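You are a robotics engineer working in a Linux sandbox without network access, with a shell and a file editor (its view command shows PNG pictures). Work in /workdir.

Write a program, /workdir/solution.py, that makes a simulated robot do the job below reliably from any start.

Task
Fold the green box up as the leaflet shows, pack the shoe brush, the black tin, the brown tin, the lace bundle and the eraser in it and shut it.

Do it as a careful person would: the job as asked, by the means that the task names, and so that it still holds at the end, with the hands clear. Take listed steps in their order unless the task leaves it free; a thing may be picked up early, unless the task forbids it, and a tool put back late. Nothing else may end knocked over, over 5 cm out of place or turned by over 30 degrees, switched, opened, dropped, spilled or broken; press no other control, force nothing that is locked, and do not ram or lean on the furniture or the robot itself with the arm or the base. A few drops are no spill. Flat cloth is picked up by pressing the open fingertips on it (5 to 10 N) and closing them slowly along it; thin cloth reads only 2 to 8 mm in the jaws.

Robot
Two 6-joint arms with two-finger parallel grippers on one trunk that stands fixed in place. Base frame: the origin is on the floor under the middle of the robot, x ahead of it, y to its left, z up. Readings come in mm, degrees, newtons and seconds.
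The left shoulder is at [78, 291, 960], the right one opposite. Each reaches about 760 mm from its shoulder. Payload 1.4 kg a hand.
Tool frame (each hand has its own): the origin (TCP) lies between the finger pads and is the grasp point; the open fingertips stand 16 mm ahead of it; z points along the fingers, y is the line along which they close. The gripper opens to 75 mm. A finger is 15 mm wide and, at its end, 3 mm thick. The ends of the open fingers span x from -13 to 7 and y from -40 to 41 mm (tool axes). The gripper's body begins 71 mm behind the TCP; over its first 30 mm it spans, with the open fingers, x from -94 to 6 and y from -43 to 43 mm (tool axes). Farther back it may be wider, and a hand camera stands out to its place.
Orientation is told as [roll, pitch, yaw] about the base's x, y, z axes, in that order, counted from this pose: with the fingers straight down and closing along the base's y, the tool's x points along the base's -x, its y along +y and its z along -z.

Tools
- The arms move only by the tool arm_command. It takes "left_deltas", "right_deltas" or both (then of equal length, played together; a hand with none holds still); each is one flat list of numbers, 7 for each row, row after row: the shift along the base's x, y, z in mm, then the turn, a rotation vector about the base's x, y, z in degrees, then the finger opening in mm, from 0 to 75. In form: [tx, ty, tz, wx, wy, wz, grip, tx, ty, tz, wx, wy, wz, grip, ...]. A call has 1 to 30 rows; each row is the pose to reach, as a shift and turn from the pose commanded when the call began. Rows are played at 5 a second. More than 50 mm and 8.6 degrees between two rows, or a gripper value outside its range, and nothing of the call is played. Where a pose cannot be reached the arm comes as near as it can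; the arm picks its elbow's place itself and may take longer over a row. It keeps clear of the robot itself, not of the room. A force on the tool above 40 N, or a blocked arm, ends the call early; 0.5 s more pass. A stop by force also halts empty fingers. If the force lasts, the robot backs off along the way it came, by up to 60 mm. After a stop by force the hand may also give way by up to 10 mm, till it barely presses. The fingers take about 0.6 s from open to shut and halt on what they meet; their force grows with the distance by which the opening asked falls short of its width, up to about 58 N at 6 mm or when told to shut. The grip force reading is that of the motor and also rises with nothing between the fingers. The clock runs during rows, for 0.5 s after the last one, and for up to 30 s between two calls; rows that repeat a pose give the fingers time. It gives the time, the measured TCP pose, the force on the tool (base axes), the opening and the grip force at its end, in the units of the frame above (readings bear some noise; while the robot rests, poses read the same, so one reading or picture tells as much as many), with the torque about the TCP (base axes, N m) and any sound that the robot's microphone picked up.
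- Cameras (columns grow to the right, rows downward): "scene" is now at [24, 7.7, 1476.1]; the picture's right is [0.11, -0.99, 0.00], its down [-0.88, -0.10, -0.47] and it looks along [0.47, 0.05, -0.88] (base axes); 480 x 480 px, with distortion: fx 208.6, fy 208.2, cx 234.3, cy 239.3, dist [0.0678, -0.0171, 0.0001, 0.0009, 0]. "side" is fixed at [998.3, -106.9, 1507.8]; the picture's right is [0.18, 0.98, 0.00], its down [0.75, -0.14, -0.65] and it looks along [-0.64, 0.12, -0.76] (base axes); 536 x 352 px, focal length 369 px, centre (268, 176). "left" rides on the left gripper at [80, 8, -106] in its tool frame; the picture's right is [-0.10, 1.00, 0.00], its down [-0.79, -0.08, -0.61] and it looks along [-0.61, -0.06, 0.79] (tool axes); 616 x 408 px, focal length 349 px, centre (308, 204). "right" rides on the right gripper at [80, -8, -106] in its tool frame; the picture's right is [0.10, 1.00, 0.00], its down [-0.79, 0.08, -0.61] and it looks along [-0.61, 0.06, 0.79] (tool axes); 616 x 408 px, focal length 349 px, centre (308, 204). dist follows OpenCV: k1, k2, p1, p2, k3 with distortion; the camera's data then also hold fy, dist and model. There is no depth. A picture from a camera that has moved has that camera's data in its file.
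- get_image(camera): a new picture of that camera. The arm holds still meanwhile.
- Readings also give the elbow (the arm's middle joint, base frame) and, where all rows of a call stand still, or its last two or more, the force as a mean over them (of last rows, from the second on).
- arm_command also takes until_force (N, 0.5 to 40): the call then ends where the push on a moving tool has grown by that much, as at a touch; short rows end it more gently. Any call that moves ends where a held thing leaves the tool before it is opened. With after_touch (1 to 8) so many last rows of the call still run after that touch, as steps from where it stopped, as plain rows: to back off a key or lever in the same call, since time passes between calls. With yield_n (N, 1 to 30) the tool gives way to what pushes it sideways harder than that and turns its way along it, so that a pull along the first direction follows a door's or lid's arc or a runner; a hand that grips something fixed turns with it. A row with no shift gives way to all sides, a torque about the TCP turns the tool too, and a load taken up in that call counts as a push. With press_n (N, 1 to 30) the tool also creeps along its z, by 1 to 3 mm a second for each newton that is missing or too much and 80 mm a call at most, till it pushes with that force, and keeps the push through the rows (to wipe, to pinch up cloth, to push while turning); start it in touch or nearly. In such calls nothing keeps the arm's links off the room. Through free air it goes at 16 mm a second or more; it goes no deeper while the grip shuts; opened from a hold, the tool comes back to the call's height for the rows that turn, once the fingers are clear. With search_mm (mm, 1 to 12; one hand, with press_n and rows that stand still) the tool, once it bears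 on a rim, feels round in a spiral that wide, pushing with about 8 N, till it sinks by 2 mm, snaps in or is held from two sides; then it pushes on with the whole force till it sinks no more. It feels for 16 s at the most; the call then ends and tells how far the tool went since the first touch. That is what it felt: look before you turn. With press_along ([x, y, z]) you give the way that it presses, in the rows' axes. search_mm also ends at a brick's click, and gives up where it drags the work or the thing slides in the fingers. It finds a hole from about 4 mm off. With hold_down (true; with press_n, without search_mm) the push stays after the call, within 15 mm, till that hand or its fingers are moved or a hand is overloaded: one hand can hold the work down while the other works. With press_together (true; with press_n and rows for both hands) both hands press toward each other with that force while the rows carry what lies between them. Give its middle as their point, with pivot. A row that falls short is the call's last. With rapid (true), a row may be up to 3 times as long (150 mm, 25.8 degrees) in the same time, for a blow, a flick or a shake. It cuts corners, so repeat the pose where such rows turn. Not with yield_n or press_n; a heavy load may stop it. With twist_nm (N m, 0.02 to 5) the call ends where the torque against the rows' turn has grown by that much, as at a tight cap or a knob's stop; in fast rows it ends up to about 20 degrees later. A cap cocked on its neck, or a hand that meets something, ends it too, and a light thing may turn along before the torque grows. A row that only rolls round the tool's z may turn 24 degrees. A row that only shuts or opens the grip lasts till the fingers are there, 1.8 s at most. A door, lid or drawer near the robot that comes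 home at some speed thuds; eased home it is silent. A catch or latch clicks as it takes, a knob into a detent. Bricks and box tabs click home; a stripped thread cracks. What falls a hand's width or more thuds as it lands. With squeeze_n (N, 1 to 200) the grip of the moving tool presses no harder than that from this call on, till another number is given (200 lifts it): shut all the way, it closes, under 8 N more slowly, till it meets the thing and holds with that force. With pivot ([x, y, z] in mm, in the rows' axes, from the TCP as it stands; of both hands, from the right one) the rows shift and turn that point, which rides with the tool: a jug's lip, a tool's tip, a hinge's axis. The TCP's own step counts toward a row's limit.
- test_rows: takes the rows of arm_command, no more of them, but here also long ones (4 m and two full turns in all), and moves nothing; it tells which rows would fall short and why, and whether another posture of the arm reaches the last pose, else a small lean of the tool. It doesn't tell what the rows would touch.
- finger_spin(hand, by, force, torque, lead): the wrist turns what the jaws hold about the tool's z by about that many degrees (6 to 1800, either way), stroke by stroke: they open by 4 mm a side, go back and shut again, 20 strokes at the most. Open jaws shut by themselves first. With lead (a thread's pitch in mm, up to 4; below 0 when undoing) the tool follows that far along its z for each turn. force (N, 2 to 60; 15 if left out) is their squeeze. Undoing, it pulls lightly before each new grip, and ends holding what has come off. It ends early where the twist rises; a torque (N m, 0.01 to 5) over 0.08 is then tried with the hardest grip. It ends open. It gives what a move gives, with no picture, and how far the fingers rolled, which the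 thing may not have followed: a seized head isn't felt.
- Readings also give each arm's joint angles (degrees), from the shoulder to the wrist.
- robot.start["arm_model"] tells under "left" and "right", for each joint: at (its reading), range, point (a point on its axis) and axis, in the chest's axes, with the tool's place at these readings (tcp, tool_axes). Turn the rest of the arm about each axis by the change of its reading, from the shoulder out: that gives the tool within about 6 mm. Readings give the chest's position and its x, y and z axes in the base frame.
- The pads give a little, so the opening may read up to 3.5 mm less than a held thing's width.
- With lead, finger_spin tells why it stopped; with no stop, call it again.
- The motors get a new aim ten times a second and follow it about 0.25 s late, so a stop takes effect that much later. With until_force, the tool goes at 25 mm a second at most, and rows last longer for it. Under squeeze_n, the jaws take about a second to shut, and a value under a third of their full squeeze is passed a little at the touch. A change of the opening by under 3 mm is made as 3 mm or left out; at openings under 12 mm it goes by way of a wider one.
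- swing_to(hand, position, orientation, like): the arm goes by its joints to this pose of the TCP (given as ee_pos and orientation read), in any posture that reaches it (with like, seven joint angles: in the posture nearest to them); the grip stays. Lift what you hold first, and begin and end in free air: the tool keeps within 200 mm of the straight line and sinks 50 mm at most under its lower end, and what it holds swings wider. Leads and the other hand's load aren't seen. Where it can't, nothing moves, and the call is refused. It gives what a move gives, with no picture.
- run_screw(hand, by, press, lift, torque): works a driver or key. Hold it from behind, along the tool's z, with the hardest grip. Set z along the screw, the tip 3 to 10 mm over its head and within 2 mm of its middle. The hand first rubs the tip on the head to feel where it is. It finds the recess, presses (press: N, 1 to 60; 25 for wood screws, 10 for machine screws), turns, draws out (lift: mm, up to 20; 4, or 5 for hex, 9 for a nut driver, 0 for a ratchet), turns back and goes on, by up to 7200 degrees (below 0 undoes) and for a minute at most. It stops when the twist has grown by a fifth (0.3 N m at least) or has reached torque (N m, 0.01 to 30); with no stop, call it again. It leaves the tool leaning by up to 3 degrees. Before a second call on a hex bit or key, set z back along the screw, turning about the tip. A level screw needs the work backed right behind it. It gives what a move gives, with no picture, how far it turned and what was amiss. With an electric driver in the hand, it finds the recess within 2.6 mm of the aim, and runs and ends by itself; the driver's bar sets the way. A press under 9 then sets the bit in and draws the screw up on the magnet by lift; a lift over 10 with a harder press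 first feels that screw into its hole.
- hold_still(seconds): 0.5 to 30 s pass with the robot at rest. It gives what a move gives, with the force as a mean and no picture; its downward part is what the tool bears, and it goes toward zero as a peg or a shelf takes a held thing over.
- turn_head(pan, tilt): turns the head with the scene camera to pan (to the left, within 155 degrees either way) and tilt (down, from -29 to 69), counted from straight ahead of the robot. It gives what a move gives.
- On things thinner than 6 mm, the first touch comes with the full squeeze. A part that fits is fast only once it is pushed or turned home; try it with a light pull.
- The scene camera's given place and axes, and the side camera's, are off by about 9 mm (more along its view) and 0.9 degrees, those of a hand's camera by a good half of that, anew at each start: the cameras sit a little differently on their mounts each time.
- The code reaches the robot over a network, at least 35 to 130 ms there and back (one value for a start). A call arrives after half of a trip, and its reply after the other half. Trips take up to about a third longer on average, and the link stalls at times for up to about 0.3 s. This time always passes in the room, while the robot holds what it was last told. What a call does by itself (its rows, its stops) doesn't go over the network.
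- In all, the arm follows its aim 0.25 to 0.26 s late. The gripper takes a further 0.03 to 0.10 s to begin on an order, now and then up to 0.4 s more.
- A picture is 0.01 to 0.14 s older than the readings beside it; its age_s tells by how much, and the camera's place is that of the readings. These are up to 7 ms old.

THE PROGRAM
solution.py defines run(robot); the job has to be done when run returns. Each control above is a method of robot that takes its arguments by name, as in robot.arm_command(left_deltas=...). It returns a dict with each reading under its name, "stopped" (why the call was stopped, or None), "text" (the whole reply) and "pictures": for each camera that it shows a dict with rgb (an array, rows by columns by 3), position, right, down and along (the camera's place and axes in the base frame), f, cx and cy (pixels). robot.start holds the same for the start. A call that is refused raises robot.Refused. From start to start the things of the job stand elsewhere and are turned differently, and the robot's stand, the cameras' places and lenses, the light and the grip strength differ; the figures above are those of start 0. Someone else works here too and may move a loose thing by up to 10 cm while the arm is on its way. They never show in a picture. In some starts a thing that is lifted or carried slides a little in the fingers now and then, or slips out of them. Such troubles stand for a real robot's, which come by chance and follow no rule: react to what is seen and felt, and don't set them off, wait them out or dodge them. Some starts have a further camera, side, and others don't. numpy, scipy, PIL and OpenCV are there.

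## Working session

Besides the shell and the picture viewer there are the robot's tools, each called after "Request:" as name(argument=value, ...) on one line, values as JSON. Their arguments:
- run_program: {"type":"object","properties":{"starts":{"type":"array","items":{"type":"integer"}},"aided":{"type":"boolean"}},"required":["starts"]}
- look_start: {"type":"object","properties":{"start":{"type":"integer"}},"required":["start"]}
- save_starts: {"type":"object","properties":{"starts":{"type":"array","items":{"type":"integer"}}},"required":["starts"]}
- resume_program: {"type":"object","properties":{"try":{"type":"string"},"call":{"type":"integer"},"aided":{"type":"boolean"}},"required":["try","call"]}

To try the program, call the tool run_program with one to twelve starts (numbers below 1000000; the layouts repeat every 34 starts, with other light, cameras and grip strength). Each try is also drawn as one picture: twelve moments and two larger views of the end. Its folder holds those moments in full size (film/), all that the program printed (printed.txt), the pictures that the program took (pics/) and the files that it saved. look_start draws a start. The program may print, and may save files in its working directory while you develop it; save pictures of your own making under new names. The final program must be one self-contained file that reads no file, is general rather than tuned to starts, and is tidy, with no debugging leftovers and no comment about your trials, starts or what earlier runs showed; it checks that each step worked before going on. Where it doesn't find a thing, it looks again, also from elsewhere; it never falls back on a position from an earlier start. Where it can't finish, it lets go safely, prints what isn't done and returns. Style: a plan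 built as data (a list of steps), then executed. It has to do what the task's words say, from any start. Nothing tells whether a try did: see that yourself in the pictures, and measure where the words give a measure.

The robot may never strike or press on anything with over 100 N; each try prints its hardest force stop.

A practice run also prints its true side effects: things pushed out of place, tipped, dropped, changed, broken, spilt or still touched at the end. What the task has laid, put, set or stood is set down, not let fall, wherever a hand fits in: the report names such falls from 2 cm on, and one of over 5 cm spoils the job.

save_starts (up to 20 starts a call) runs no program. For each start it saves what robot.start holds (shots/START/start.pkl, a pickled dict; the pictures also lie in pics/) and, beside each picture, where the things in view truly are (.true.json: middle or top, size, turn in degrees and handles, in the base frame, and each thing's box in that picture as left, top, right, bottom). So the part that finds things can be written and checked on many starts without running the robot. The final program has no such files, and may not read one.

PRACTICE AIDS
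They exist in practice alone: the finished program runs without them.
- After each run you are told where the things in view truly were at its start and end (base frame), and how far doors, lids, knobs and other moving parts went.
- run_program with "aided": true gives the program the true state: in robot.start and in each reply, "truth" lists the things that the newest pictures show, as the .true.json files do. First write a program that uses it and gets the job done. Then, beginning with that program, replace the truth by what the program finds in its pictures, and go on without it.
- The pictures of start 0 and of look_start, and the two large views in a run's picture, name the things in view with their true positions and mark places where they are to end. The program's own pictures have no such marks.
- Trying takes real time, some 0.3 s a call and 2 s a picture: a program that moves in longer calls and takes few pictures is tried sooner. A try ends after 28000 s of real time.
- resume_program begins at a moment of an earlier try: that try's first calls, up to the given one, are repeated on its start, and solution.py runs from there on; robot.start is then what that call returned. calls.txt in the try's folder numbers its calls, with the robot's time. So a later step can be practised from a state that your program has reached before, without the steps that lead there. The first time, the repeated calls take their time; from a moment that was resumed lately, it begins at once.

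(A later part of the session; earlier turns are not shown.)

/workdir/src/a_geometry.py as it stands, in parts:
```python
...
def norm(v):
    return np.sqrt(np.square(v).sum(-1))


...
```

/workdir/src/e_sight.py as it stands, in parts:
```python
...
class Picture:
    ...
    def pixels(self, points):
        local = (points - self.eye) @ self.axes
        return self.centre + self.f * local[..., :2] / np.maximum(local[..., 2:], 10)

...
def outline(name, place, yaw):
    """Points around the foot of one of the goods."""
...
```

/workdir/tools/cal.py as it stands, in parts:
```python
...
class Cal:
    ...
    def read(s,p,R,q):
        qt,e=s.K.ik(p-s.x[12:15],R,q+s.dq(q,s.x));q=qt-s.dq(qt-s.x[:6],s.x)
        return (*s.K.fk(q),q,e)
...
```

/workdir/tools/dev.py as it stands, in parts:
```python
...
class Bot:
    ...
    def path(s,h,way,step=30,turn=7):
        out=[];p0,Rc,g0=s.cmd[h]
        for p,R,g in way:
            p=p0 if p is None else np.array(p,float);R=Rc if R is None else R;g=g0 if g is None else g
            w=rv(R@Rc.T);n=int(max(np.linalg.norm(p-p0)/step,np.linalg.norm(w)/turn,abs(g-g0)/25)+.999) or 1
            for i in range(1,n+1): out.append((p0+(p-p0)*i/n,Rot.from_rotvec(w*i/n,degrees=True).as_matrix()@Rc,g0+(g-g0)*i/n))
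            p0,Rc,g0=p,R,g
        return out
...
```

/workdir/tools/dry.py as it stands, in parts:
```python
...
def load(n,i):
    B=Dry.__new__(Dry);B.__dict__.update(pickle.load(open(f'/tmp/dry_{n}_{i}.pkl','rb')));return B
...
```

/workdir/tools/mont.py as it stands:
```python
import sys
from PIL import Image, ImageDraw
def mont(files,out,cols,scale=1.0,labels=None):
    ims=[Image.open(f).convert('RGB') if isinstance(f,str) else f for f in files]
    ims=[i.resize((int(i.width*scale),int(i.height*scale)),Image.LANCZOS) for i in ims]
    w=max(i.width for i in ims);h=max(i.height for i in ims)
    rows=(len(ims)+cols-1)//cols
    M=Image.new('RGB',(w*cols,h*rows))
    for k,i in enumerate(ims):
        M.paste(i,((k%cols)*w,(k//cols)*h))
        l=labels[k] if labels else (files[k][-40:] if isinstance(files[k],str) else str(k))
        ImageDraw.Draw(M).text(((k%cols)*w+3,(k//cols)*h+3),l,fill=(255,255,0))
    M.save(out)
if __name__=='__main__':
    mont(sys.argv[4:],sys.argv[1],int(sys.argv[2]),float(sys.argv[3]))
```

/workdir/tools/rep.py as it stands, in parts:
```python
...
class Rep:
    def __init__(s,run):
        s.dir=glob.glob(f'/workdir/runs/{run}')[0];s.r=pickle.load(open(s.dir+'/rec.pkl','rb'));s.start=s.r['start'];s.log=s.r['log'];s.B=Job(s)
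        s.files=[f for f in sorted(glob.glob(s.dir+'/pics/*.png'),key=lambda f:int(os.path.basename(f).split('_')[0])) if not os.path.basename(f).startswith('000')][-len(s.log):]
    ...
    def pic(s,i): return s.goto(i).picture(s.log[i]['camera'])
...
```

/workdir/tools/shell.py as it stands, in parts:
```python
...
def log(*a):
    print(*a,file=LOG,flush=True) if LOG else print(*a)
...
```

```bash
cd /workdir && cat src/g_folding.py
```

```text
# ---------------------------------------------------------------- folding with two hands

def pressing(box, hold, force=(0, 0, 0), height=0):
    """The waypoint at which shut fingers press on a spot of the box, or hover over it."""
    spot, turn = hold
    return way(box.place(spot) + height * Z, PRESSES[turn], 0, force, PRESS_TIPS[turn])


def resistance(box, name, angle):
    """The moment with which a crease, at rest as in this box, resists being bent to an angle."""
    _, out, _, outline = PANELS[name]
    rest = max(box.folds[name], 0)
    before = rest / .55 + 9
    yielding = np.interp(max(angle, before), [0, 20, 50, 65, 100, 130], [0, 1.7, 1.8, 1.6, 1.15, .95]) / 1000
    return np.ptp(outline @ cross(out, Z)) * yielding * np.clip((angle - rest) / (before - rest), 0, 1)


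def folding_force(box, name, point, moment):
    """The least force at a point that has this moment about a crease."""
    origin, axis = box.crease(name)
    sweep = cross(axis, point - origin)
    return 1000 * moment * sweep / dot(sweep, sweep)


def meeting(box, name, p, R, points, heading):
    """The fingertip comes toward p along a heading: where it first touches the panel, and with which of its points."""
    axes, origin = box.frames[name]
    outline = PANELS[name][3]
    start = p + (points - points[points[:, 2] > 15.9].mean(0)) @ R.T
    sides = np.array([outline.min(0) - CARD / 2 * Z, outline.max(0) + CARD / 2 * Z])
    crossings = (sides[:, None] - (start - origin) @ axes) / (heading @ axes + 1e-9)
    enter, leave = crossings.min(0).max(1), crossings.max(0).min(1)
    enter[enter > leave] = np.inf
    if enter.min() == np.inf:
        raise Trouble(f"the fingers would miss the {name}")
    first = enter < enter.min() + .4
    return start[first].mean(0) + enter.min() * heading, points[first].mean(0)


def stroke(function):
    """The moves that a function makes can be told apart, and worked out anew for the box as it is seen later."""
    def make(box, *arguments):
        move = function(box, *arguments)
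        move.name = repr([function.__name__] + [a for a in arguments if not isinstance(a, list)])
        move.arguments, move.anew = arguments, lambda box: make(box, *arguments)
        return move
    return make


class Move:
    """One way to do a stroke: waypoints for a hand in named parts, the box at each, and the panels it may touch."""

    def __init__(self, touches, cost=0.):
        self.touches, self.cost = touches, cost
        self.ways, self.boxes, self.parts, self.tips = [], [], {}, {}
        self.held, self.helpers = 999, []   # the other hand holds the box for so many waypoints, and may help after them

    def add(self, part, box, p, R, grip, force=(0, 0, 0), tip=TIP, moment=(0, 0, 0)):
        self.ways.append(way(p, R, grip, force, tip, moment))
        self.boxes.append(box)
        self.parts.setdefault(part, []).append(self.ways[-1])
        self.tips[part] = tip

    def kept(self):
        """The waypoints that matter for planning: those that lie apart, and the one with the greatest force."""
        p, R, _, wrench = (np.array(part) for part in zip(*self.ways))
        marks, kept = np.c_[p, 120 * R[:, :, 0], 120 * R[:, :, 2], 5 * wrench[:, :3]], [0]
        while (far := cdist(marks, marks[kept]).min(1)).max() > 22:
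            kept.append(far.argmax())
        return np.array(sorted({*kept, norm(wrench[:, :3]).argmax()}))

    def keys(self):
        return *(np.array(part)[self.kept] for part in zip(*self.ways)), [self.boxes[i] for i in self.kept]

    def fit(self):
        """How much room the box leaves to the hand."""
        room = []
        for p, R, grip, _, box in zip(*self.keys):
            raised = [block for block in box.blocks(self.touches) if block[0][2] > TABLE + 5] + [BEAM]
            room += [gaps(hand_balls(p, R, grip), box.blocks() + [TABLETOP])[FINGERS:].min() + 8,
                     5 * distances(p + fingers(grip)[::3] @ R.T, raised[:-1] or [COLUMN]).min()]
        return min(room)

    def swept(self, hand):
        return hand.balls(hand.solve(*self.keys[:2]), self.keys[2])

    def elsewhere(self, places):
        """The key waypoints if the box stood at each of these places (x, y, yaw), or at one for each waypoint."""
        (p, R, grip, wrench, _), box = self.keys, self.boxes[0]
        places = places.reshape(len(places), -1, 3)
        turn = yawed(places[..., 2] - box.yaw)
        return (apply(turn, p - box.origin) + places * [1, 1, 0] + TABLE * Z, turn @ R, grip,
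                np.concatenate([apply(turn, wrench[:, :3]), apply(turn, wrench[:, 3:])], -1))


class Folder(Watcher):
    """Chooses which hand works and how the other one holds the box down, and brings both there."""

    def __init__(self, robot):
        super().__init__(robot)
        self.hold, self.tried = None, collections.Counter()

    def rate(self, hand, move, places):
        """How much room a move leaves to a hand's arm, in mm, with the box at each place; and the arm's postures."""
        p, R, grip, wrench = move.elsewhere(places)
        a = hand.solve(p, R)
        free = 3 * hand.room(a).min(1) - 999 * (abs(np.diff(a, axis=1)).max((1, 2)) > 100)
        good, free = free > 3, np.minimum(free, 0)
        if good.any():
            aim, balls = hand.aim(a[good], hand.torques(a[good], wrench[good])), hand.balls(a[good], grip)
            free[good] = np.min([3 * hand.room(a[good]), 3 * hand.room(aim), 3 * hand.slack(a[good], aim) + 8,
                                 65 - 5 * abs(aim - hand.aim(a[good]))[..., 3],
                                 gaps(balls, self.furniture).min(-1) - 5, tucked(balls) - 15,
                                 (balls[..., 2] - RADII)[..., HAND:].min(-1) - TABLE - 10,
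                                 gaps(hand.balls(aim, grip) - hand.errors[6:9], [BEAM]).min(-1) + 5], (0, 2))
        return np.minimum(free, min(move.fit, 30) if free.max() > 0 else 0) - move.cost, a

    def holds(self, hand, spots, force, boxes):
        """The ways to press with shut fingers on one of these spots of the box, wherever these boxes stand."""
        which, turn = np.divmod(np.arange(len(spots) * len(PRESSES)), len(PRESSES))
        free, swept = np.full(len(which), 30.), np.zeros((len(which), 0, len(RADII), 3))
        for _, group in itertools.groupby(boxes, lambda box: (box.x, box.y, box.yaw)):
            group = list(group)
            raised = [b for box in group for b in box.blocks() if b[0][2] > TABLE + 4] + [BEAM]
            R, lever = PRESSES[turn], apply(PRESSES, PRESS_TIPS)[turn]
            p = group[0].place(spots)[which] - lever
            a = hand.solve(p, R)
            free = np.min([free, 3 * hand.room(a), 3 * hand.room(hand.solve(p + 30 * Z, R)), self.inland(p + lever)], 0)
            which, turn, free, swept, a, lever = (part[free > 8] for part in (which, turn, free, swept, a, lever))
            aim, plain = (hand.aim(a, hand.torques(a, np.c_[np.tile(f, (len(a), 1)), cross(lever / 1000, f)]))
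                          for f in (force, force * Z))
            balls, aimed = hand.balls(a, 0.), hand.balls(aim, 0.) - hand.errors[6:9]
            free = np.min([free, gaps(balls, self.furniture).min(-1) - 5, gaps(aimed, [BEAM]).min(-1) + 5,
                           3 * hand.room(aim), 3 * hand.slack(a, np.array([aim, plain])).min(0), gaps(balls, raised)[:, 4:].min(-1) + 8,
                           gaps(balls, [TABLETOP])[:, FINGERS:].min(-1)], 0)
            swept = np.concatenate([swept, np.stack([balls, aimed, hand.balls(plain, 0.)], 1)], 1)
            which, turn, free, swept, a = (part[free > 3] for part in (which, turn, free, swept, a))
        return free - .01 * abs(a - hand.target).max(1, initial=0), swept, np.array(spots, float)[which], turn

    def helper(self, hand, move, place, known):
        """The best move, with its score, by which the other hand helps while a hand stays at the end of its own move."""
        other, places = self.other(hand), np.array([place], float)
        if (other, "helpers") not in known:
            rated = [(self.rate(other, helper, places), helper) for helper in move.helpers]
            known[other, "helpers"] = [(score, other.balls(a[[0, -1]], 0.), helper) for ((score,), (a,)), helper in rated if score > 0]
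        p, R, grip, _ = move.elsewhere(places)
        busy = hand.balls(hand.solve(p[0, -3:], R[0, -3:]), grip[-3:])
        return max(((min(score, between(balls, busy).min() - 12 - helper.cost), helper) for score, balls, helper in known[other, "helpers"]),
                   key=lambda pair: pair[0], default=(0, None))

    def choose(self, moves, place, spots=None, press=0, hands=None):
        """With the box at a place: the best score, its hand and move, and with spots the other hand's hold."""
        places = np.array([place], float)
        rated = [(.6 ** self.tried[move.name], *self.rate(hand, move, places), hand, move) for move in moves for hand in hands or self.hands]
        best, known, weighed = (0, None, None, None), {}, collections.Counter()
        for trust, (score,), (a,), hand, move in sorted(rated, key=lambda r: -r[0] * r[1][0]):
            if trust * score > best[0] + 1 and move.helpers:
                score = min(score, self.helper(hand, move, place, known)[0])
            if trust * score <= best[0] + 1 or weighed[hand] > 14:
                continue
            weighed[hand] += 1
            p, _, grip, wrench = move.elsewhere(places)
            boxes = [Box(*(b.where + place - move.boxes[0].where), b.folds) for b in move.keys[4]]
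            swept, hold = hand.balls(a, grip), None
            score = min(score, min(gaps(b, box.blocks())[-12:].min() for b, box in zip(swept, boxes)) - 5 - move.cost)
            if spots is not None:
                held = sum(move.kept < move.held)
                p, wrench, grip, a, swept, boxes = p[0, :held], wrench[0, :held], grip[:held], a[:held], swept[:held], boxes[:held]
                other, forces = self.other(hand), wrench[:, :3] * [1, 1, 0]
                if other not in known:
                    known[other] = self.holds(other, spots, -press * Z - .7 * forces[norm(forces).argmax()], boxes[::-2])
                room, balls, spot, turn = known[other]
                twist = abs(cross((p - boxes[0].place(spot)[:, None]) / 1000, forces)[..., 2] + wrench[:, 5]).max(1)
                scores = np.minimum(np.minimum(room, 75 - 100 * twist) - move.cost, score + .001 * room)
                good = scores > best[0]
                if not good.any():
                    continue
                aimed = hand.balls(hand.aim(a, hand.torques(a, wrench)), grip)
                for k, these in enumerate((swept, aimed, aimed)):
                    good = scores > best[0]
                    scores[good] = np.minimum(scores[good], between(balls[good, k], these) - 10 - move.cost)
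                score, hold = scores.max(), (spot[scores.argmax()], turn[scores.argmax()])
            if trust * score > best[0]:
                best = trust * score, hand, move, hold
        return best

    def space(self, boxes, places):
        """How far the box in these shapes stays from everything else, and within the table, at each place."""
        box = boxes[0]
        free = distances(box.carried(np.concatenate([b.rim() for b in boxes]), places), self.furniture + [COLUMN]).min(1)
        return np.minimum(free, self.inland(box.carried(box.on("base", [(0, 0, 0)]), places)[:, 0]) - 70)

    def places(self, middle, size, count):
        """Places around a middle to which the box can be slid in a straight line."""
        box, here, found = self.box, self.box.where, [middle[None]]
        least = min(self.space([box], here[None])[0] - 1, 6)
        while len(found) < count / 10 and sum(map(len, found)) < count:
            places = middle + self.random.uniform(-size, size, (1000, 3)) * [1, 1.2, .55]
            for share, needed in ((1, 7), (.5, least), (.25, least), (.75, least)):
                places = places[self.space([box], here + share * (places - here)) > needed]
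            found.append(places)
        return np.concatenate(found)[:count]

    def survey(self, moves, spots=None, press=0):
        """The best score with its place, among those to which the box can be slid."""
        here, found = self.box.where, []
        wide = self.places(here, 190, 400)
        for hand in self.hands:
            best = -99, here
            for size, trials in ((None, 14), (40, 8), (15, 5)):
                places = self.places(best[1], size, 100) if size else wide
                effort = norm((places - here) * [1, 1, 3]) / 60
                bounds = np.max([self.rate(hand, move, places)[0] for move in moves], 0)
                bounds = np.minimum(bounds, 3 * self.space(moves[0].boxes[::6], places)) - effort
                for _ in range(trials):
                    i = bounds.argmax()
                    if bounds[i] < best[0] + 2:
                        break
                    score = min(self.choose(moves, places[i], spots, press, [hand])[0] - effort[i], bounds[i])
                    best = max(best, (score, places[i]), key=lambda pair: pair[0])
                    bounds -= np.exp(-(norm((places - places[i]) * [1, 1, 3]) / (size or 70) * 2) ** 2) * (bounds[i] - score + 1)
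                if best[0] > 17:
                    break
            found.append(best)
        return max(found, key=lambda pair: pair[0])

    def aside(self, hand, swept, boxes):
        """A near posture for an idle hand, out of the way of the other arm's postures and of the box in these shapes."""
        noise = self.random.normal(size=(300, 6)) * self.random.uniform(size=(300, 1)) * [45, 25, 25, 20, 15, 0]
        goals = np.r_[[hand.target], hand.target + noise[:150], hand.parked + noise[150:]]
        goals = goals[hand.room(goals) > 5]
        free = self.clearance(hand, goals, hand.grip, [block for box in boxes for block in box.blocks()], swept)
        if free.max() < 12:
            raise Trouble(f"the {hand.name} hand cannot make way")
        return goals[(2 * np.minimum(free, 40) - abs(goals - hand.target).max(1) / 3).argmax()], hand.grip

    def begin(self, hand, move, hold, press=0):
        """Bring a hand to a move's first waypoint, and press the box down with the other one; gives the move as it is now."""
        if hand is None:
            raise Trouble("the hands find no room to work")
        other = self.other(hand)
        self.tried[move.name] += 1
        goal = other.posture(pressing(self.box, hold, height=30)) if hold else self.aside(other, move.swept(hand), move.keys[4])
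        self.travel({other: goal, hand: hand.posture(move.ways[0])})
        self.glance()
        if hold:
            self.hold = other, hold, press
            self.press({other: hold}, press)
        return hand, move.anew(self.box)

    def press(self, holds, force):
        self.move({hand: [pressing(self.box, hold, height=5)] for hand, hold in holds.items()}, step=12)
        self.move({hand: [pressing(self.box, hold, -f * Z) for f in (3, force)] for hand, hold in holds.items()}, step=3)

    def lift_off(self, holds):
        self.move({hand: [pressing(self.box, hold, height=h) for h in (0, 30)] for hand, hold in holds.items()}, step=12)

    def work(self, hand, waypoints, step=8, shift=0, rest=1, **options):
        """Move a hand while the one that holds the box pushes back against it."""
        rows = hand.line([(p + shift, *more) for p, *more in waypoints], step)
        tracks = {hand: rows + rows[-1:] * rest}
        if self.hold:
            other, hold, press = self.hold
            tracks[other] = [(other.target, 0, pressing(self.box, hold, -press * Z - wrench[:3] * [.7, .7, 0])[3])
                             for _, _, wrench in tracks[hand]]
        self.play(tracks, **options)

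    def unhold(self):
        if self.hold:
            (hand, hold, _), self.hold = self.hold, None
            self.lift_off({hand: hold})

    def slide(self, x, y, yaw):
        """Slide the box over the table with a fingertip of each hand."""
        box = self.box
        change = np.array([x - box.x, y - box.y, wrap(yaw - box.yaw)])
        count = int(max(norm(change[:2]) / 10, abs(change[2]) / 3)) + 2
        boxes = [Box(*([box.x, box.y, box.yaw] + change * t), box.folds) for t in np.linspace(0, 1, count)]
        spots = [(u, v, CARD) for u in (-60, 60) for v in (-55, 60)]
        spots += [(u, v, CARD) for u in (-60, 60) for v, name in ((-175, "front"), (120, "back"), (180, "back"), (250, "back"))
                  if box.folds[name] < 2]
        (room, balls, spot, turn), (room2, balls2, spot2, turn2) = (
            self.holds(hand, spots, -10 * Z + 4 * unit(change * [1, 1, 0]), [boxes[0], boxes[count // 2], boxes[-1]])
            for hand in self.hands)
        best = 3, None
        for i in np.random.default_rng(0).permutation(len(room))[:60 if len(room2) else 0]:
            apart = np.min([between(balls2[:, k], balls[i, k]) for k in range(9)], 0)
            scores = np.minimum(np.minimum(room2, apart - 10), room[i]) * np.minimum(norm(spot2 - spot[i]) / 320, 1) ** 2
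            if scores.max() > best[0]:
                best = scores.max(), {self.left: (spot[i], turn[i]), self.right: (spot2[scores.argmax()], turn2[scores.argmax()])}
        holds = best[1]
        if not holds:
            raise Trouble("the hands cannot slide the box there")
        self.travel({hand: hand.posture(pressing(box, hold, height=30)) for hand, hold in holds.items()})
        self.glance()
        self.press(holds, 10)
        drags = {hand: 5 * unit(boxes[-1].place(hold[0]) - boxes[-2].place(hold[0])) for hand, hold in holds.items()}
        self.move({hand: [pressing(b, hold, -10 * Z + 5 * unit(b.place(hold[0]) - a.place(hold[0])))
                          for a, b in zip(boxes, boxes[1:])] for hand, hold in holds.items()}, step=12, rest=2)
        self.box = boxes[-1]
        for _ in range(4):
            lags = {hand: (self.box.place(spot) - hand.at(PRESS_TIPS[turn])) * [1, 1, 0] for hand, (spot, turn) in holds.items()}
            if max(map(norm, lags.values())) < 4:
                break
            drags = {hand: drags[hand] + unit(lag) * min(.2 * norm(lag), 2) for hand, lag in lags.items()}
            self.move({hand: [pressing(self.box, hold, drags[hand] - 10 * Z)] for hand, hold in holds.items()}, rest=2)
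        self.lift_off(holds)
```

```bash
cd /workdir && cat src/h_strokes.py
```

```text
# ---------------------------------------------------------------- the strokes


def settled(angle):
    """The angle to which a crease springs back after it was held at this one."""
    return np.interp(angle, [0, 13, 15.5, 20, 42, 64, 95, 146, 180], [0, .5, 1.4, 4.5, 18.5, 33, 55, 86.7, 107])


def morph(a, b, step):
    """The shapes on the way from one box to another."""
    most = max(abs(b.folds[name] - a.folds[name]) for name in PANELS)
    return [a.folded({name: a.folds[name] + (b.folds[name] - a.folds[name]) * t for name in PANELS})
            for t in spread(0, 1, step / most)]


def bent(box, name, angle, load, squeeze):
    """The box with a panel pushed to an angle at the far edge; the creases on the way to that edge give a little."""
    give = min(angle - box.folds[name], 20) * load
    give *= .5 + .0045 * squeeze * min(give, 15)
    more = {"front": {"top": 1, "inner": .9}}.get(name, {})
    return box.folded({name: angle, **{other: box.folds[other] + share * give for other, share in more.items()}})


@stroke
def spanning(box, name, v, flip, lean):
    """One finger stands on the base while the other one squeezes the edge of a flat side; the hand tilts and bends it up."""
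    out, axis, top = PANELS[name][1], box.crease(name)[1], 28
    outward, stand = box.R @ out, box.place(89 * out + (0, v, CARD))
    level = attitude(-Z, flip * axis) @ rot(-lean * Y)
    side = np.sign(dot(level[:, 1], outward))
    move = Move(family(name) + ["base"], abs(lean) / 3)

    def add(part, angle, press, pull=0, moment=0., grip=None, height=0):
        now = box.folded({name: angle})
        chord = now.on(name, 154.4 * out + (0, v, -CARD / 2)) - stand
        R = rot(atan2(chord[2], dot(chord, outward)) * axis) @ level
        tip = np.array([6.5 * np.sign(lean), -side * (grip or norm(chord)) / 2, 16])
        move.add(part, now, stand + height * Z, R, grip or 50, -press * Z - pull * outward, tip, moment * axis)

    flat, rest = np.clip(box.folds[name], 0, 3), settled(top)
    for part, press, height in (("near", 0, 30), ("press", 0, 5), ("press", 3, 0), ("press", 22, 0)):
        add(part, flat, press, 0, -.016 * press, 75, height)
    add("squeeze", flat, 22, 2, -.3)
    for angle in spread(flat + 2, top, 2):
        add("lift", angle, 22, 5, min(.026 * (angle - flat), .26))
    for angle in spread(top, rest, 6)[1:]:
        add("ease", angle, 14, 0, .2 * (angle - rest) / (top - rest))
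    add("open", rest, 2, grip=75)
    add("away", rest, 0, grip=75, height=45)
    return move


def span_moves(box, name):
    return [spanning(box, name, v, flip, lean) for v in (-70, -35, 0, 35, 70) for flip in (1, -1) for lean in (0, 12, -12, 24)]


@stroke
def lifting(box, name, leaf, spot, flip, skew, lean, stages):
    """A finger's pad pushes the edge of a flat panel and lifts it by friction.

    Each stage bends the crease farther, lets it spring back and so leaves the finger more room under the edge.
    """
    out, spot, grip = PANELS[leaf][1], np.array([*spot, -CARD / 2]), 50
    outward = box.R @ out
    R = attitude(-Z * cos(8) - outward * sin(8), flip * cross(Z, outward) * cos(skew) - outward * sin(skew))
    R = R @ rot(-lean * Y)
    side = np.sign(dot(R[:, 1], outward))
    pad = (RIM + grip / 2 * Y) * [1, side, 1]
    end = np.array([6.5 * np.sign(lean or skew), side * grip / 2, 16])
    move = Move(family(name) + ["base"], .3 * skew + .3 * abs(lean))
    move.add("near", box, box.on(leaf, spot) + 9 * outward + 35 * Z, R, grip, tip=end)
    stages = [(top, squeeze) for top, squeeze in stages[:-1] if settled(top) + 2 > box.folds[name]] + [stages[-1]]
    for stage, (top, squeeze) in enumerate(stages):
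        edge = box.on(leaf, spot)
        depth = np.clip(edge[2] - TABLE, 0, 12)
        down = -3 * Z * (depth < 12)
        for part, shift, force in (("sink", 9 * outward + 6 * Z, 0 * Z), ("sink", 8 * outward + 2 * Z, 0 * Z),
                                   ("sink", 7 * outward, down / 3), ("sink", 7 * outward, down), ("meet", 7 * outward, down),
                                   ("meet", 0 * Z, down - squeeze * outward), ("meet", 0 * Z, down / 3 - squeeze * outward)):
            move.add(f"{part} {stage}", box, edge - depth * Z + shift, R, grip, force, end)

        def push(part, angle, load):
            now = bent(box, name, angle, load, squeeze)
            axes, p = now.frames[leaf][0], now.on(leaf, spot)
            tip = end - depth * Z
            if axes[2, 2] < 0:
                p, tip = meeting(now, leaf, now.on(leaf, spot - depth * out), R, pad, axes[:, 2])
            force = folding_force(now, name, p, load * resistance(box, name, angle))
            origin, axis = now.crease(name)
            force -= squeeze * np.interp(angle, [25, 65], [1, 0]) * unit(p - origin - dot(p - origin, axis) * axis)
            move.add(part, now, p, R, grip, force, tip)

        for angle in spread(box.folds[name], top, top / 12 + 1.5):
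            push(f"lift {stage}", angle, 1)
        rest = settled(top)
        for angle in spread(top, rest + 3.5 - 23 * (top > 100), top / 8 + 2)[1:]:
            push(f"ease {stage}", angle, max((angle - rest) / (top - rest), 0) * .8)
        box = box.folded({name: rest})
        p, R, grip, _ = move.ways[-1]
        move.add(f"ease {stage}", move.boxes[-1], p, R, grip, tip=0 * Z)
        move.add(f"ease {stage}", box, p + 10 * outward, R, grip, tip=0 * Z)
    box = box.folded({ear: -14 for ear in family(name) if "ear" in ear})
    move.add("away", box, p + 15 * outward + 40 * Z, R, grip, tip=0 * Z)
    return move


STANCES = [(0, 0), (12, 0), (24, 0), (0, 20), (15, 20), (0, -18)]   # the skew and the lean of a lifting finger


def side_moves(box, name):
    return [lifting(box, name, name, (PANELS[name][1][0] * 154.4, v), flip, *stance, ((153, 6),))
            for v in (-70, -35, 0, 35, 70) for flip in (1, -1) for stance in STANCES]


def front_moves(box):
    return [lifting(box, "front", "inner", (u, -203.3), flip, *stance, ((13.5, 8.5), (42, 4), (88, 3)))
            for u in (-85, -25, 25, 85) for flip in (1, -1) for stance in STANCES if stance[0] < 20]


@stroke
def pinching(box, name, spot, heading, flip, top, steady, brushes=()):
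    """The fingers pinch a panel at a spot, pointing along a heading in its plane, and turn it about its crease.

    Meanwhile the other creases stand as in `steady`, and the fingers may brush some other panels.
    """
    heading, spot = np.array([cos(heading), sin(heading), 0]), np.array([*spot, 0])
    relative = attitude(heading, flip * cross(Z, heading))
    move = Move([name, *brushes], max(146 - top, 0) / 5)

    def add(part, now, grip, load=0., back=0):
        p, moment = now.on(name, spot - back * heading), load * resistance(box, name, now.folds[name])
        move.add(part, now, p, now.frames[name][0] @ relative, grip, tip=8 * Z, moment=moment * now.crease(name)[1])

    add("near", box, 30, back=45)
    add("meet", box, 30)
    add("shut", box, 0)
    folded, rest = box.folded({**steady, name: top}), box.folded({name: settled(top)})
    for now in morph(box, folded, 8):
        add("fold", now, 0, 1)
    for now in morph(folded, rest, 10)[1:]:
        add("ease", now, 0, .8 * (now.folds[name] - settled(top)) / (top - settled(top)))
    add("open", move.boxes[-1], 20)
    add("away", move.boxes[-1], 20, back=45)
    return move


def ear_moves(box, name):
    """Where the wrist cannot roll all the way, an ear is folded in two strokes."""
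    side, out = PANELS[name][:2]
    s, e = PANELS[side][1][0], out[1]
    return [pinching(box, name, (s * 143, e * 132), atan2(e * sin(slant), -s * cos(slant)), flip, top, {side: 87})
            for slant in (0, -15, 15) for flip in (1, -1) for top in (146, 120, 95) if top > box.folds[name] / .595 + 20]


@stroke
def rolling(box, u, flip, slant, helpers):
    """The back and then the tip of one finger roll the front wall's flap over the ears; both fingers pinch it home."""
    inward, along = box.R @ Y, box.R @ X
    R = attitude(-Z * cos(slant) + along * sin(slant), flip * along)
    side, spot = np.sign(dot(R[:, 1], inward)), np.array([u, -190, -CARD / 2])
    move = Move(family("front") + ["base", "left front ear", "right front ear"], abs(slant) / 10)
    rest, move.helpers = [box.folds[name] for name in ("front", "top", "inner")], helpers
    shapes = np.array([rest, [90, rest[1] + 10, rest[2] + 8], [90, 45, 15], [90, 75, 15], [90, 90, 30], [90, 90, 60], [90, 90, 88]])

    def push(part, stage, load=1, off=0, up=0):
        front, top, inner = (np.interp(stage, range(len(shapes)), column) for column in shapes.T)
        now = box.folded(dict(front=front, top=top, inner=inner))
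        normal, spot_now = now.frames["inner"][0][:, 2], now.on("inner", spot)
        grip = 58 if stage < 4 else dot(spot_now - box.origin, inward) + np.interp(stage, [4, 4.5], [99, 93])
        p, tip = meeting(now, "inner", spot_now, R, (RIM + grip / 2 * Y) * [1, side, 1], normal)
        force = load * normal * np.interp(stage, [0, 1, 1.3, 2, 6], [0, 2.7, 5, 7, 7.5])
        force[:2] *= np.interp(stage, [4, 4.5], [1, 0])
        move.add(part, now, p - off * inward + up * Z, R, grip, force, tip)

    push("near", 0, 0, 12, 40)
    push("push", 0, 0, 12)
    for stage in spread(0, 4, .25):
        push("push", stage)
    for stage in spread(4, 6, .25)[1:]:
        push("roll", stage)
    now = move.boxes[-1]
    for part, grip, height in (("pinch", 0, 17), ("open", 25, 17), ("away", 25, 80)):
        move.add(part, now, box.place((u, -88, height)), R, grip)
    return move


def roll_moves(box):
    helpers = ridge_moves(box.folded(dict(front=90, top=90, inner=88)))
    return [rolling(box, u, flip, slant, helpers) for u in (-65, -35, 35, 65) for flip in (1, -1) for slant in (-20, 0, 20) if -flip * u < 50]


@stroke
def ridging(box, u, lean, flip, twist):
    """Shut fingers press the ridge of the rolled front wall down, so that its tabs drop into their slots."""
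    R = box.R @ attitude(-Z * cos(lean) + X * sin(lean), flip * Y * cos(twist) + X * sin(twist))
    move = Move(family("front") + ["left front ear", "right front ear"], abs(twist) / 5 + abs(lean) / 10)
    for part, height, force in (("near", 28, 0), ("press", 4, 0), ("press", 0, 4), ("press", 0, 24), ("harder", 0, 29),
                                ("away", 0, 0), ("away", 30, 0)):
        move.add(part, box, box.place((u, -87, 56 + height)), R, 0, -force * Z, lowest(R, fingers(0)))
    return move


def ridge_moves(box):
    return [ridging(box, u, lean, flip, twist) for u in (-80, -50, 50, 80) for lean in (-10, 0, 12, 25) * np.sign([-u])
            for flip in (1, -1) for twist in (-30, 0, 30)]


@stroke
def carrying(box, course, wall, along, slant, flip):
    """The fingers pinch a wall from above and lead the box along a course of places and folds."""
    boxes = [Box(*(where + (box.where - course[0][0]) * share), {**box.folds, **folds})
             for (where, folds), share in zip(course, np.linspace(1, 0, len(course)))]
    out, distance = PANELS[wall][1:3]
    heading = -out * cos(slant) + cross(Z, out) * sin(slant)
    spot = out * (distance + 21) + cross(Z, out) * along + 3.5 * Z * (wall == "front")
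    relative = attitude(heading, flip * cross(Z, heading))
    touches = family(wall) + ["base", "left front ear", "right front ear"] if wall == "front" else [wall]
    move = Move(touches, 8 * (wall == "front"))

    def add(part, now, grip, back=0):
        tipped = np.clip(now.folds["base"] / 20, 0, 1) * (now.folds["base"] + 1 > now.folds["back"])
        moment = tipped * resistance(boxes[0], "back", now.folds["back"])
        p = now.on(wall, spot - back * heading) + 2 * Z * (part == "carry")
        move.add(part, now, p, now.frames[wall][0] @ relative, grip, -2.5 * moment * Z, TIP, -moment * now.R[:, 0])

    add("near", boxes[0], 30, 55)
    add("meet", boxes[0], 30)
    add("shut", boxes[0], 0)
    for box in boxes:
        add("carry", box, 0)
    top = np.argmax([box.folds["base"] for box in boxes])
    move.parts["there"], move.parts["back"] = move.parts["carry"][:top + 1], move.parts["carry"][top:]
    add("open", boxes[-1], 30)
    add("away", boxes[-1], 30, 55)
    return move


def carry_moves(box, course, slants=(-30, -15, 0, 15, 30), spots=(-40, 0, 40)):
    return [carrying(box, course, wall, along, slant, flip) for wall in ("left", "right", "front") if box.folds[wall] > 70
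            for along in spots for slant in slants for flip in (1, -1)]


def tipping(box, top=80):
    """The folds with which the tray is tipped onto its back wall (progress 0 to 1) and set down again (1 to 2)."""
    rest = settled(.87 * top) - 3
    up = [((a / top) ** 1.3, {"base": a, "back": max(a, box.folds["back"])}) for a in spread(0, top, 10)]
    down = [(1 + max(1 - a / rest, 0), {"base": a, "back": max(a, rest)})
            for a in np.r_[spread(top, rest, 15)[1:], spread(rest, 0, 8)[1:]]]
    progress, folds = zip(*up, *down)
    return np.array(progress), folds


@stroke
def swinging(box, leaf, spot, flip, slant, lean, end):
    """The pad of an open finger pushes the lid up and over by its far edge, and lets it spring back."""
    R = box.R @ rot(lean * X) @ attitude(-Z * cos(slant) + X * sin(slant), flip * X)
    side, spot, backward = np.sign(dot(R[:, 1], box.R[:, 1])), np.array([*spot, -CARD / 2]), box.R[:, 1]
    move = Move(family("back") + ["base"], abs(slant) / 10 + (60 - end) / 4)

    def push(part, back, lid, load=0., shift=0):
        now = box.folded(dict(back=back, lid=lid))
        p, tip = now.on(leaf, spot), np.array([0, side * 37.5, -4])
        if back + lid > 90 + lean:
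            p, tip = now.on(leaf, spot - 20 * Y), tip + 20 * Z
        move.add(part, now, p + shift, R, 75, folding_force(now, "lid", p, load * .3), tip)

    back, lid = box.folds["back"], box.folds["lid"]
    push("near", back, lid, shift=12 * backward - 45 * R[:, 2])
    push("push", back, lid, shift=12 * backward)
    for t in np.linspace(0, 1, 9):
        push("push", back + (90 - back) * t, lid + 13 * t, .8 * t ** .5)
    for angle in spread(lid + 13, end, 8)[1:]:
        push("push", 90, angle, 1)
    for t in np.linspace(0, 1, 9)[1:]:
        push("ease", 90 - 45 * t, end + (settled(end) - 3 - end) * t, .8 * (1 - t))
    push("away", 45, settled(end) - 3, shift=20 * backward)
    push("away", 45, settled(end) - 3, shift=20 * backward + 45 * Z)
    return move


def swing_moves(box):
    return [swinging(box, "tuck", (u, 362), flip, slant, lean, end) for u in (-60, 0, 60) for flip in (1, -1)
            for slant in (-20, 0, 20) for lean in (-20, 0) for end in (60, 40)]


def wing_moves(box, name):
    """Near the end of the fold only slanted fingers have room between the wing and the lid."""
    s = PANELS[name][1][0]
    return [pinching(box, name, (s * 136, 289), -90 - s * slant, flip, top, {**steady, "tuck": -25 * (top > 140)}, ["tuck", "lid"])
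            for top, flip, slants in ((162, -s, (8, 20, 35, 60)), (162, s, (24, 40, 60)), (100, -s, (0, 30, 50)), (100, s, (0, 20)))
            for slant in slants for steady in ({}, {"back": 65}, {"back": 85}) if top > box.folds[name] / .595 + 20]


def tuck_moves(box):
    return [pinching(box, "tuck", (side * u, 345), side * slant - 90, flip, top, steady) for flip in (1, -1) for side in (1, -1)
            for u, slant in ((-40, 40), (0, 40), (0, 15), (40, 20)) for top in (146, 130, 116) for steady in ({}, {"back": 24})]


@stroke
def shutting(box, u, flip, slant, lean):
    """One finger pushes the lid over and down while the other one hooks the tuck in behind the front wall."""
    move = Move(family("back") + ["base"], abs(slant) / 10)
    backward = box.R[:, 1]

    def push(part, back, lid, tuck=None, force=None, shift=0, tilt=None):
        now = box.folded(dict(back=back, lid=lid, tuck=tuck or box.folds["tuck"]))
        tilt = np.interp(back + lid, [60, 150], [lean, 24]) if tilt is None else tilt
        R = box.R @ rot(tilt * X) @ attitude(-Z * cos(slant) + X * sin(slant), flip * X)
        side, grip = np.sign(dot(R[:, 1], backward)), move.ways[-1][2] if move.ways else 75
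        p, depth = now.on("lid", (u, 317.5, -CARD / 2)), 42
        if back + lid > 90 + tilt:
            p, depth = now.on("lid", (u, 317.5 - 42, -CARD / 2)), 0
        if tuck:
            normal = now.frames["tuck"][0][:, 2]
            grip = min(dot(p - now.on("tuck", (u, 340, -CARD / 2)), normal) / dot(side * R[:, 1], normal), 75)
        force = folding_force(now, "lid", p, .27) if force is None else force
        move.add(part, now, p + shift, R, grip, force, np.array([0, side * grip / 2, 16 - depth]))

    back, lid = box.folds["back"], box.folds["lid"]
    push("near", back, lid, None, 0 * Z, 16 * backward + 75 * (Z * cos(lean) - backward * sin(lean)))
    push("over", back, lid, None, 0 * Z, 16 * backward)
    for t in np.linspace(0, 1, 9):
        push("over", back + (90 - back) * t, lid + 18 * t)
    for angle in spread(lid + 18, 58, 6)[1:]:
        push("over", 90, angle)
    move.held = len(move.ways)
    push("hook", 90, 64)
    for angle, tuck in ((68, 85), (71, 95), (74, 102)):
        push("hook", 90, angle, tuck)
    push("enter", 90, 77, 104, -4 * Z)
    push("enter", 90, 79, 104, -7 * Z)
    push("down", 90, 79, None, -5 * Z, tilt=14)
    for angle, tilt in ((82, 5), (86, -5), (90, -12)):
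        push("down", 90, angle, None, -5 * Z, tilt=tilt)
    push("press", 90, 90, None, -14 * Z, tilt=-12)
    push("away", 90, 90, None, 0 * Z, tilt=-12)
    push("away", 90, 90, None, 0 * Z, 50 * Z, -12)
    return move


def shut_moves(box):
    return [shutting(box, u, flip, slant, lean) for u in (-50, 0, 50) for flip in (1, -1) for slant in (0, -15, 15) for lean in (-30, -10)]
```

```bash
cd /workdir && ls runs | tail -22 && head -c 1200 runs/077_start3/log.txt && cat > /tmp/a.py <<'E'
import sys;sys.path.insert(0,'/workdir/tools')
from rep import *
R=Rep('077_start3')
print(len(R.files),[ (i,R.log[i]['camera']) for i in range(8)])
ims=[Image.open(R.files[i]).convert('RGB') for i in (0,1,2,3,4,5)]
mont(ims,'v/a.png',3,1.0,[str(i) for i in range(6)])
E
./py /tmp/a.py
```

```text
068_start5
068_start7
068_start8
069_start1
069_start12
069_start2
070_start1
070_start12
070_start2
070_start3
071_start3
072_start1
072_start12
072_start2
072_start3
073_start1
073_start12
073_start2
074_start12
075_start12
076_start12
077_start3
15 pack the shoe brush #697 t=1636 real=0 cpu=1 rows=0
   miss shoe  p1
   spot black p1 [ -8. -23.] 0
   spot brown p1 [-8. -6.] 0
   spot lace  p1 [-6. -6.] -1
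   miss shoe  p2
   miss shoe  p3
   miss shoe  p4
   miss shoe  p5
   miss shoe  p6
   miss shoe  p7
   miss shoe  p8
   miss shoe  p9
   miss shoe  p10
   miss shoe  p11
   miss shoe  p12
   miss shoe  p13
   miss shoe  p14
   miss shoe  p15
   miss shoe  p16
   miss shoe  p17
   miss shoe  p18
   miss shoe  p19
   miss shoe  p20
   miss shoe  p21
   miss shoe  p22
   miss shoe  p23
   miss shoe  p24
pack the shoe brush: the shoe brush is nowhere to be seen
  #758 see 0.95 p28 [ 374.  170. -162.] e [-5. -4.  1.] 
   miss shoe  p29
   miss shoe  p30
   miss shoe  p31
   miss shoe  p32
   miss shoe  p33
   miss shoe  p34
   miss shoe  p35
   miss shoe  p36
   miss shoe  p37
   miss shoe  p38
   miss shoe  p39
   miss shoe  p40
   miss shoe  p41
   miss shoe  p42
   miss shoe  p43
   miss shoe  p44
   miss shoe  p45
   miss shoe  p46
   miss shoe  p47
   miss shoe  p48
   miss shoe  p49
   miss shoe  p50
   miss shoe  p51
   miss shoe  p52
pack the shoe brush: the shoe brush is nowhere to be seen
   miss shoe  p57
   miss sTraceback (most recent call last):
  File "/tmp/a.py", line 3, in <module>
    R=Rep('077_start3')
  File "/workdir/tools/rep.py", line 8, in __init__
    s.dir=glob.glob(f'/workdir/runs/{run}')[0];s.r=pickle.load(open(s.dir+'/rec.pkl','rb'));s.start=s.r['start'];s.log=s.r['log'];s.B=Job(s)
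                                                                                                                                      ~~~^^^
  File "/workdir/src/g_folding.py", line 103, in __init__
    super().__init__(robot)
    ~~~~~~~~~~~~~~~~^^^^^^^
  File "/workdir/src/f_watching.py", line 22, in __init__
    super().__init__(robot)
    ~~~~~~~~~~~~~~~~^^^^^^^
  File "/workdir/src/d_motion.py", line 109, in __init__
    self.hands = self.left, self.right = Hand("left", robot.start), Hand("right", robot.start)
                                         ~~~~^^^^^^^^^^^^^^^^^^^^^
  File "/workdir/src/d_motion.py", line 45, in __init__
    super().__init__(name, start)
    ~~~~~~~~~~~~~~~~^^^^^^^^^^^^^
  File "/workdir/src/b_arm.py", line 78, in __init__
    (p, R), (eye, view) = tool_pose(start, name), camera_pose(start["pictures"][name])
                                                              ~~~~~~~~~~~~~~~~~^^^^^^
KeyError: 'left'
```

View /workdir/v/a.png

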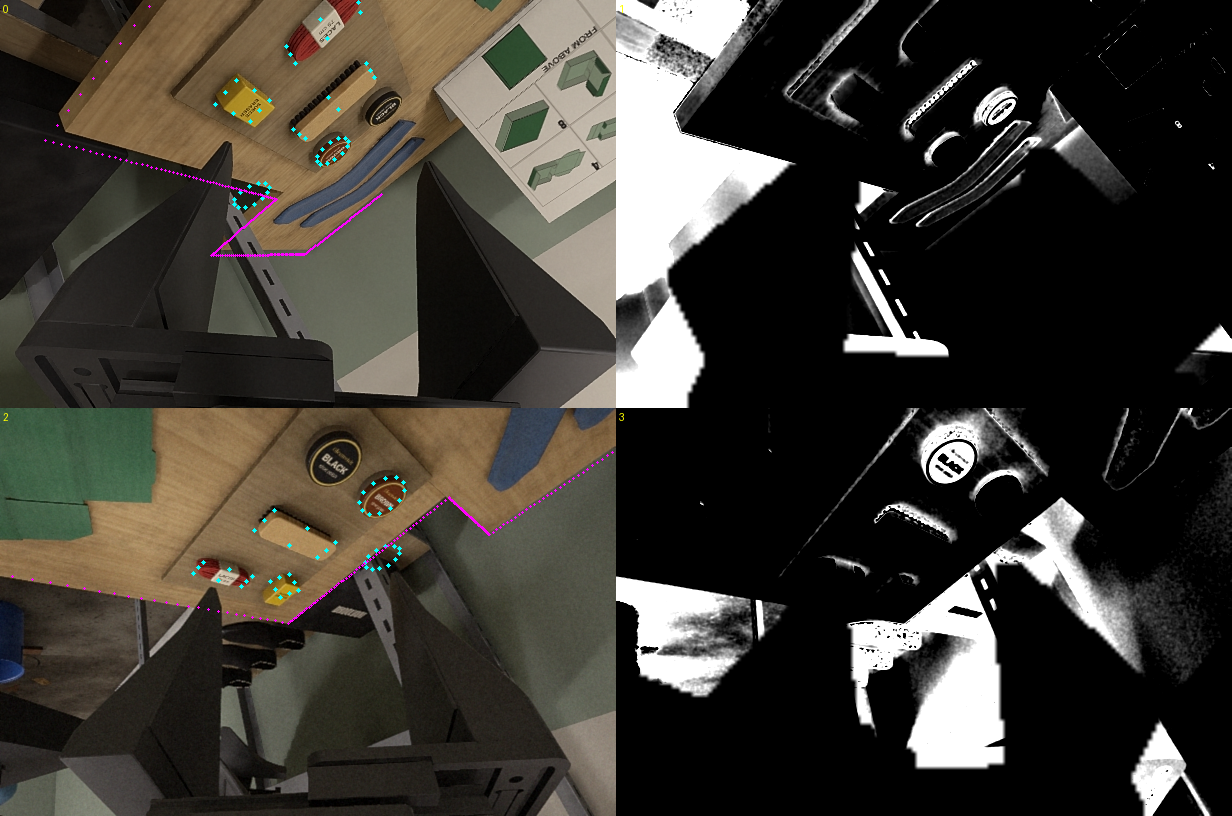

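```bash
cd /workdir && ./py - <<'E'
import re
s=open('tools/rep.py').read()
s=s.replace("def __init__(s,run):","def __init__(s,run,base=None,state=None):")
s=s.replace("s.start=s.r['start'];s.log=s.r['log'];s.B=Job(s)","s.start=(pickle.load(open(f'/workdir/runs/{base}/rec.pkl','rb')) if base else s.r)['start'];s.log=s.r['log'];s.B=Job(s)\n        st=sorted(glob.glob(s.dir+'/state_*.pkl'))\n        if st:\n            d=pickle.load(open(st[0],'rb'))\n            for k in ('table','room','board','woods','furniture','head_place'): setattr(s.B,k,d[k])")
open('tools/rep.py','w').write(s)
E
cat > /tmp/a.py <<'E'
import sys;sys.path.insert(0,'/workdir/tools')
from rep import *
R=Rep('077_start3','072_start3')
print(len(R.files),[ (i,R.log[i]['camera']) for i in range(8)])
ims=[Image.open(R.files[i]).convert('RGB') for i in (1,2,3,4,5,7)]
mont(ims,'v/a.png',2,1.0,[str(i) for i in range(6)])
E
./py /tmp/a.py
```

```text
154 [(0, 'scene'), (1, 'right'), (2, 'left'), (3, 'right'), (4, 'left'), (5, 'right'), (6, 'left'), (7, 'right')]
```

View /workdir/v/a.png

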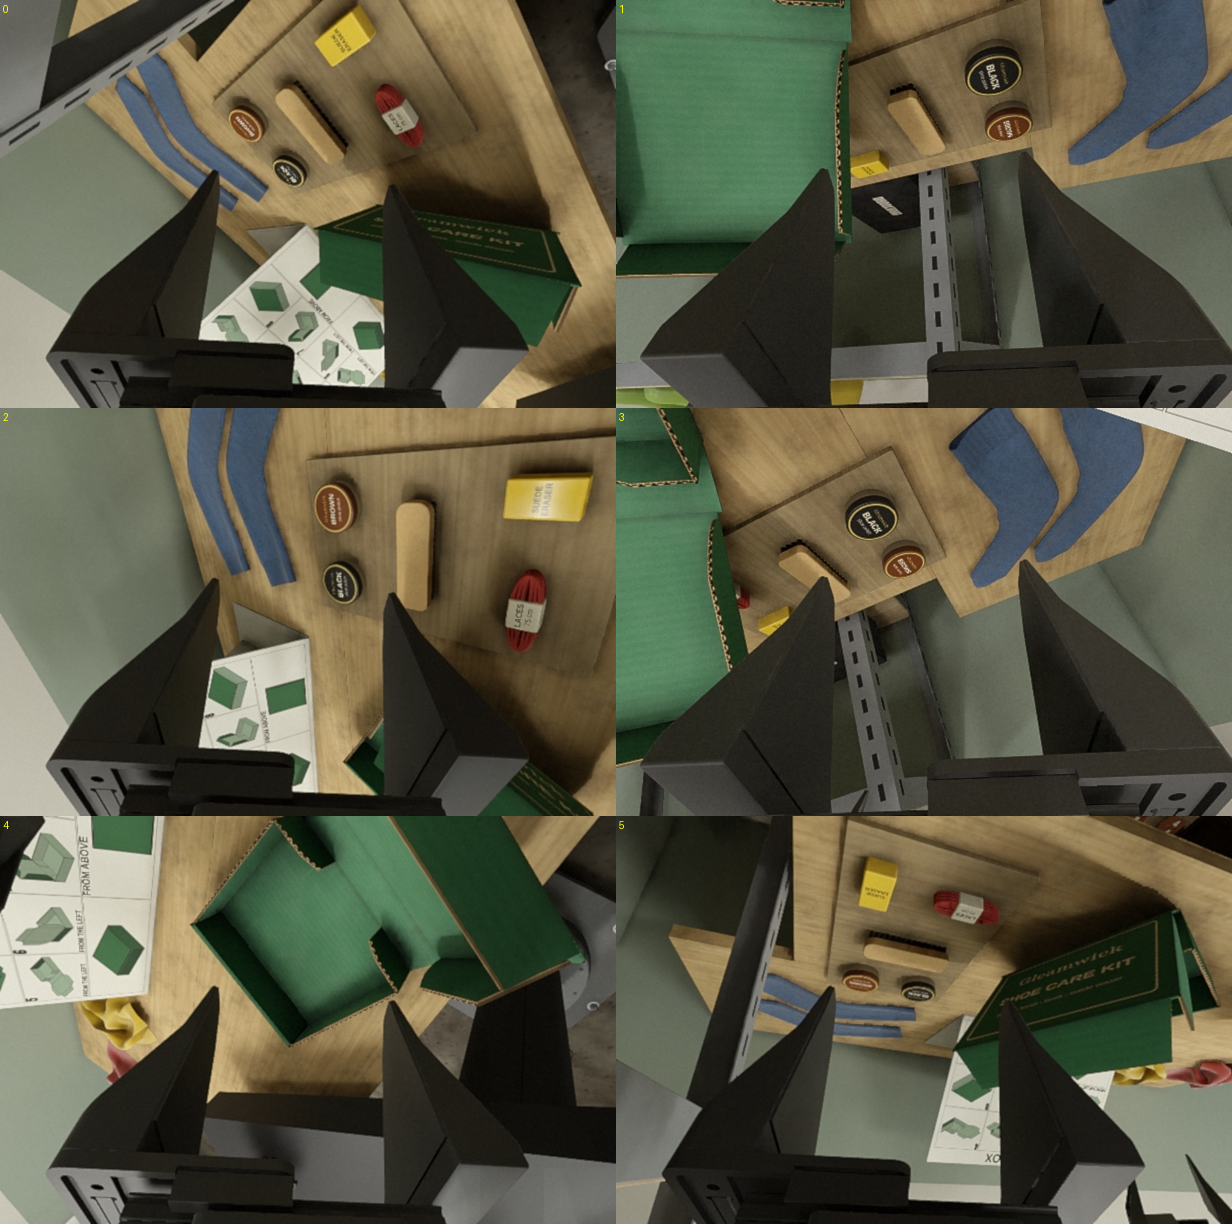

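```bash
cd /workdir && ls runs/*/rec.pkl | tr '\n' ' ' && cat > tools/goodset.py <<'E'
"""collect pictures that show goods, with the truth"""
from rep import *
out=[]
for run,base in [(os.path.basename(os.path.dirname(f)),None) for f in sorted(glob.glob('/workdir/runs/0[67]*/rec.pkl'))]:
    if run.startswith('077'): base='072_start3'
    try: R=Rep(run,base)
    except Exception as e: print(run,'skip',repr(e)[:60]);continue
    if not hasattr(R.B,'table') or len(R.files)!=len(R.log): print(run,'no table');continue
    k=0;last=None
    for i,e in enumerate(R.log):
        T=e['T']
        if e['camera']=='scene' or not all(n in T for n in GOODS) or not abs(e['hands'][0].errors).max(): continue
        try: P=R.pic(i)
        except Exception as x: print(run,i,repr(x)[:50]);break
        G={n:(np.r_[T[n]['centre'][:2],749.],T[n]['yaw']+90*(n=='eraser')) for n in GOODS}
        seen=[n for n in GOODS if P.at(P.clear,P.pixels(outline(n,*G[n])+15*Z)).min()>.5 and norm(G[n][0]-P.eye)<620 and P.at(P.green,P.pixels(outline(n,*G[n])+15*Z)).max()<.3]
        if len(seen)>=3 and (last is None or norm(P.eye-last)>25) and k<14:
            last=P.eye;k+=1;P.rgb=np.uint8(P.rgb);P.colours=np.float16(P.colours);P.green=np.float16(P.green);P.clear=np.float16(P.clear)
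            out.append(dict(run=run,i=i,P=P,G=G,seen=seen,table=R.B.table,room=R.B.room))
    print(run,k,end='; ')
pickle.dump(out,open('/tmp/goodset.pkl','wb'));print(len(out))
E
time ./py tools/goodset.py
```

```text
runs/067_start12/rec.pkl runs/067_start5/rec.pkl runs/068_start0/rec.pkl runs/068_start14/rec.pkl runs/068_start20/rec.pkl runs/068_start27/rec.pkl runs/068_start33/rec.pkl runs/068_start5/rec.pkl runs/068_start7/rec.pkl runs/068_start8/rec.pkl runs/069_start1/rec.pkl runs/069_start12/rec.pkl runs/069_start2/rec.pkl runs/070_start1/rec.pkl runs/070_start12/rec.pkl runs/070_start2/rec.pkl runs/070_start3/rec.pkl runs/071_start3/rec.pkl runs/072_start1/rec.pkl runs/072_start12/rec.pkl runs/072_start2/rec.pkl runs/072_start3/rec.pkl runs/073_start1/rec.pkl runs/073_start12/rec.pkl runs/073_start2/rec.pkl runs/074_start12/rec.pkl runs/075_start12/rec.pkl runs/076_start12/rec.pkl runs/077_start3/rec.pkl 067_start12 no table
067_start5 no table
068_start0 no table
068_start14 no table
068_start20 no table
068_start27 no table
068_start33 no table
068_start5 no table
068_start7 no table
068_start8 no table
069_start1 6; 069_start12 4; 069_start2 6; 070_start1 skip EOFError('Ran out of input')
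070_start12 skip EOFError('Ran out of input')
070_start2 skip EOFError('Ran out of input')
070_start3 skip EOFError('Ran out of input')
071_start3 3; 072_start1 5; 072_start12 no table
072_start2 3; 072_start3 6; 073_start1 1; 073_start12 5; 073_start2 3; 074_start12 skip KeyError('left')
075_start12 skip KeyError('left')
076_start12 skip KeyError('left')
077_start3 14; 56
real	0m18.768s
user	0m15.807s
sys	0m1.004s
```

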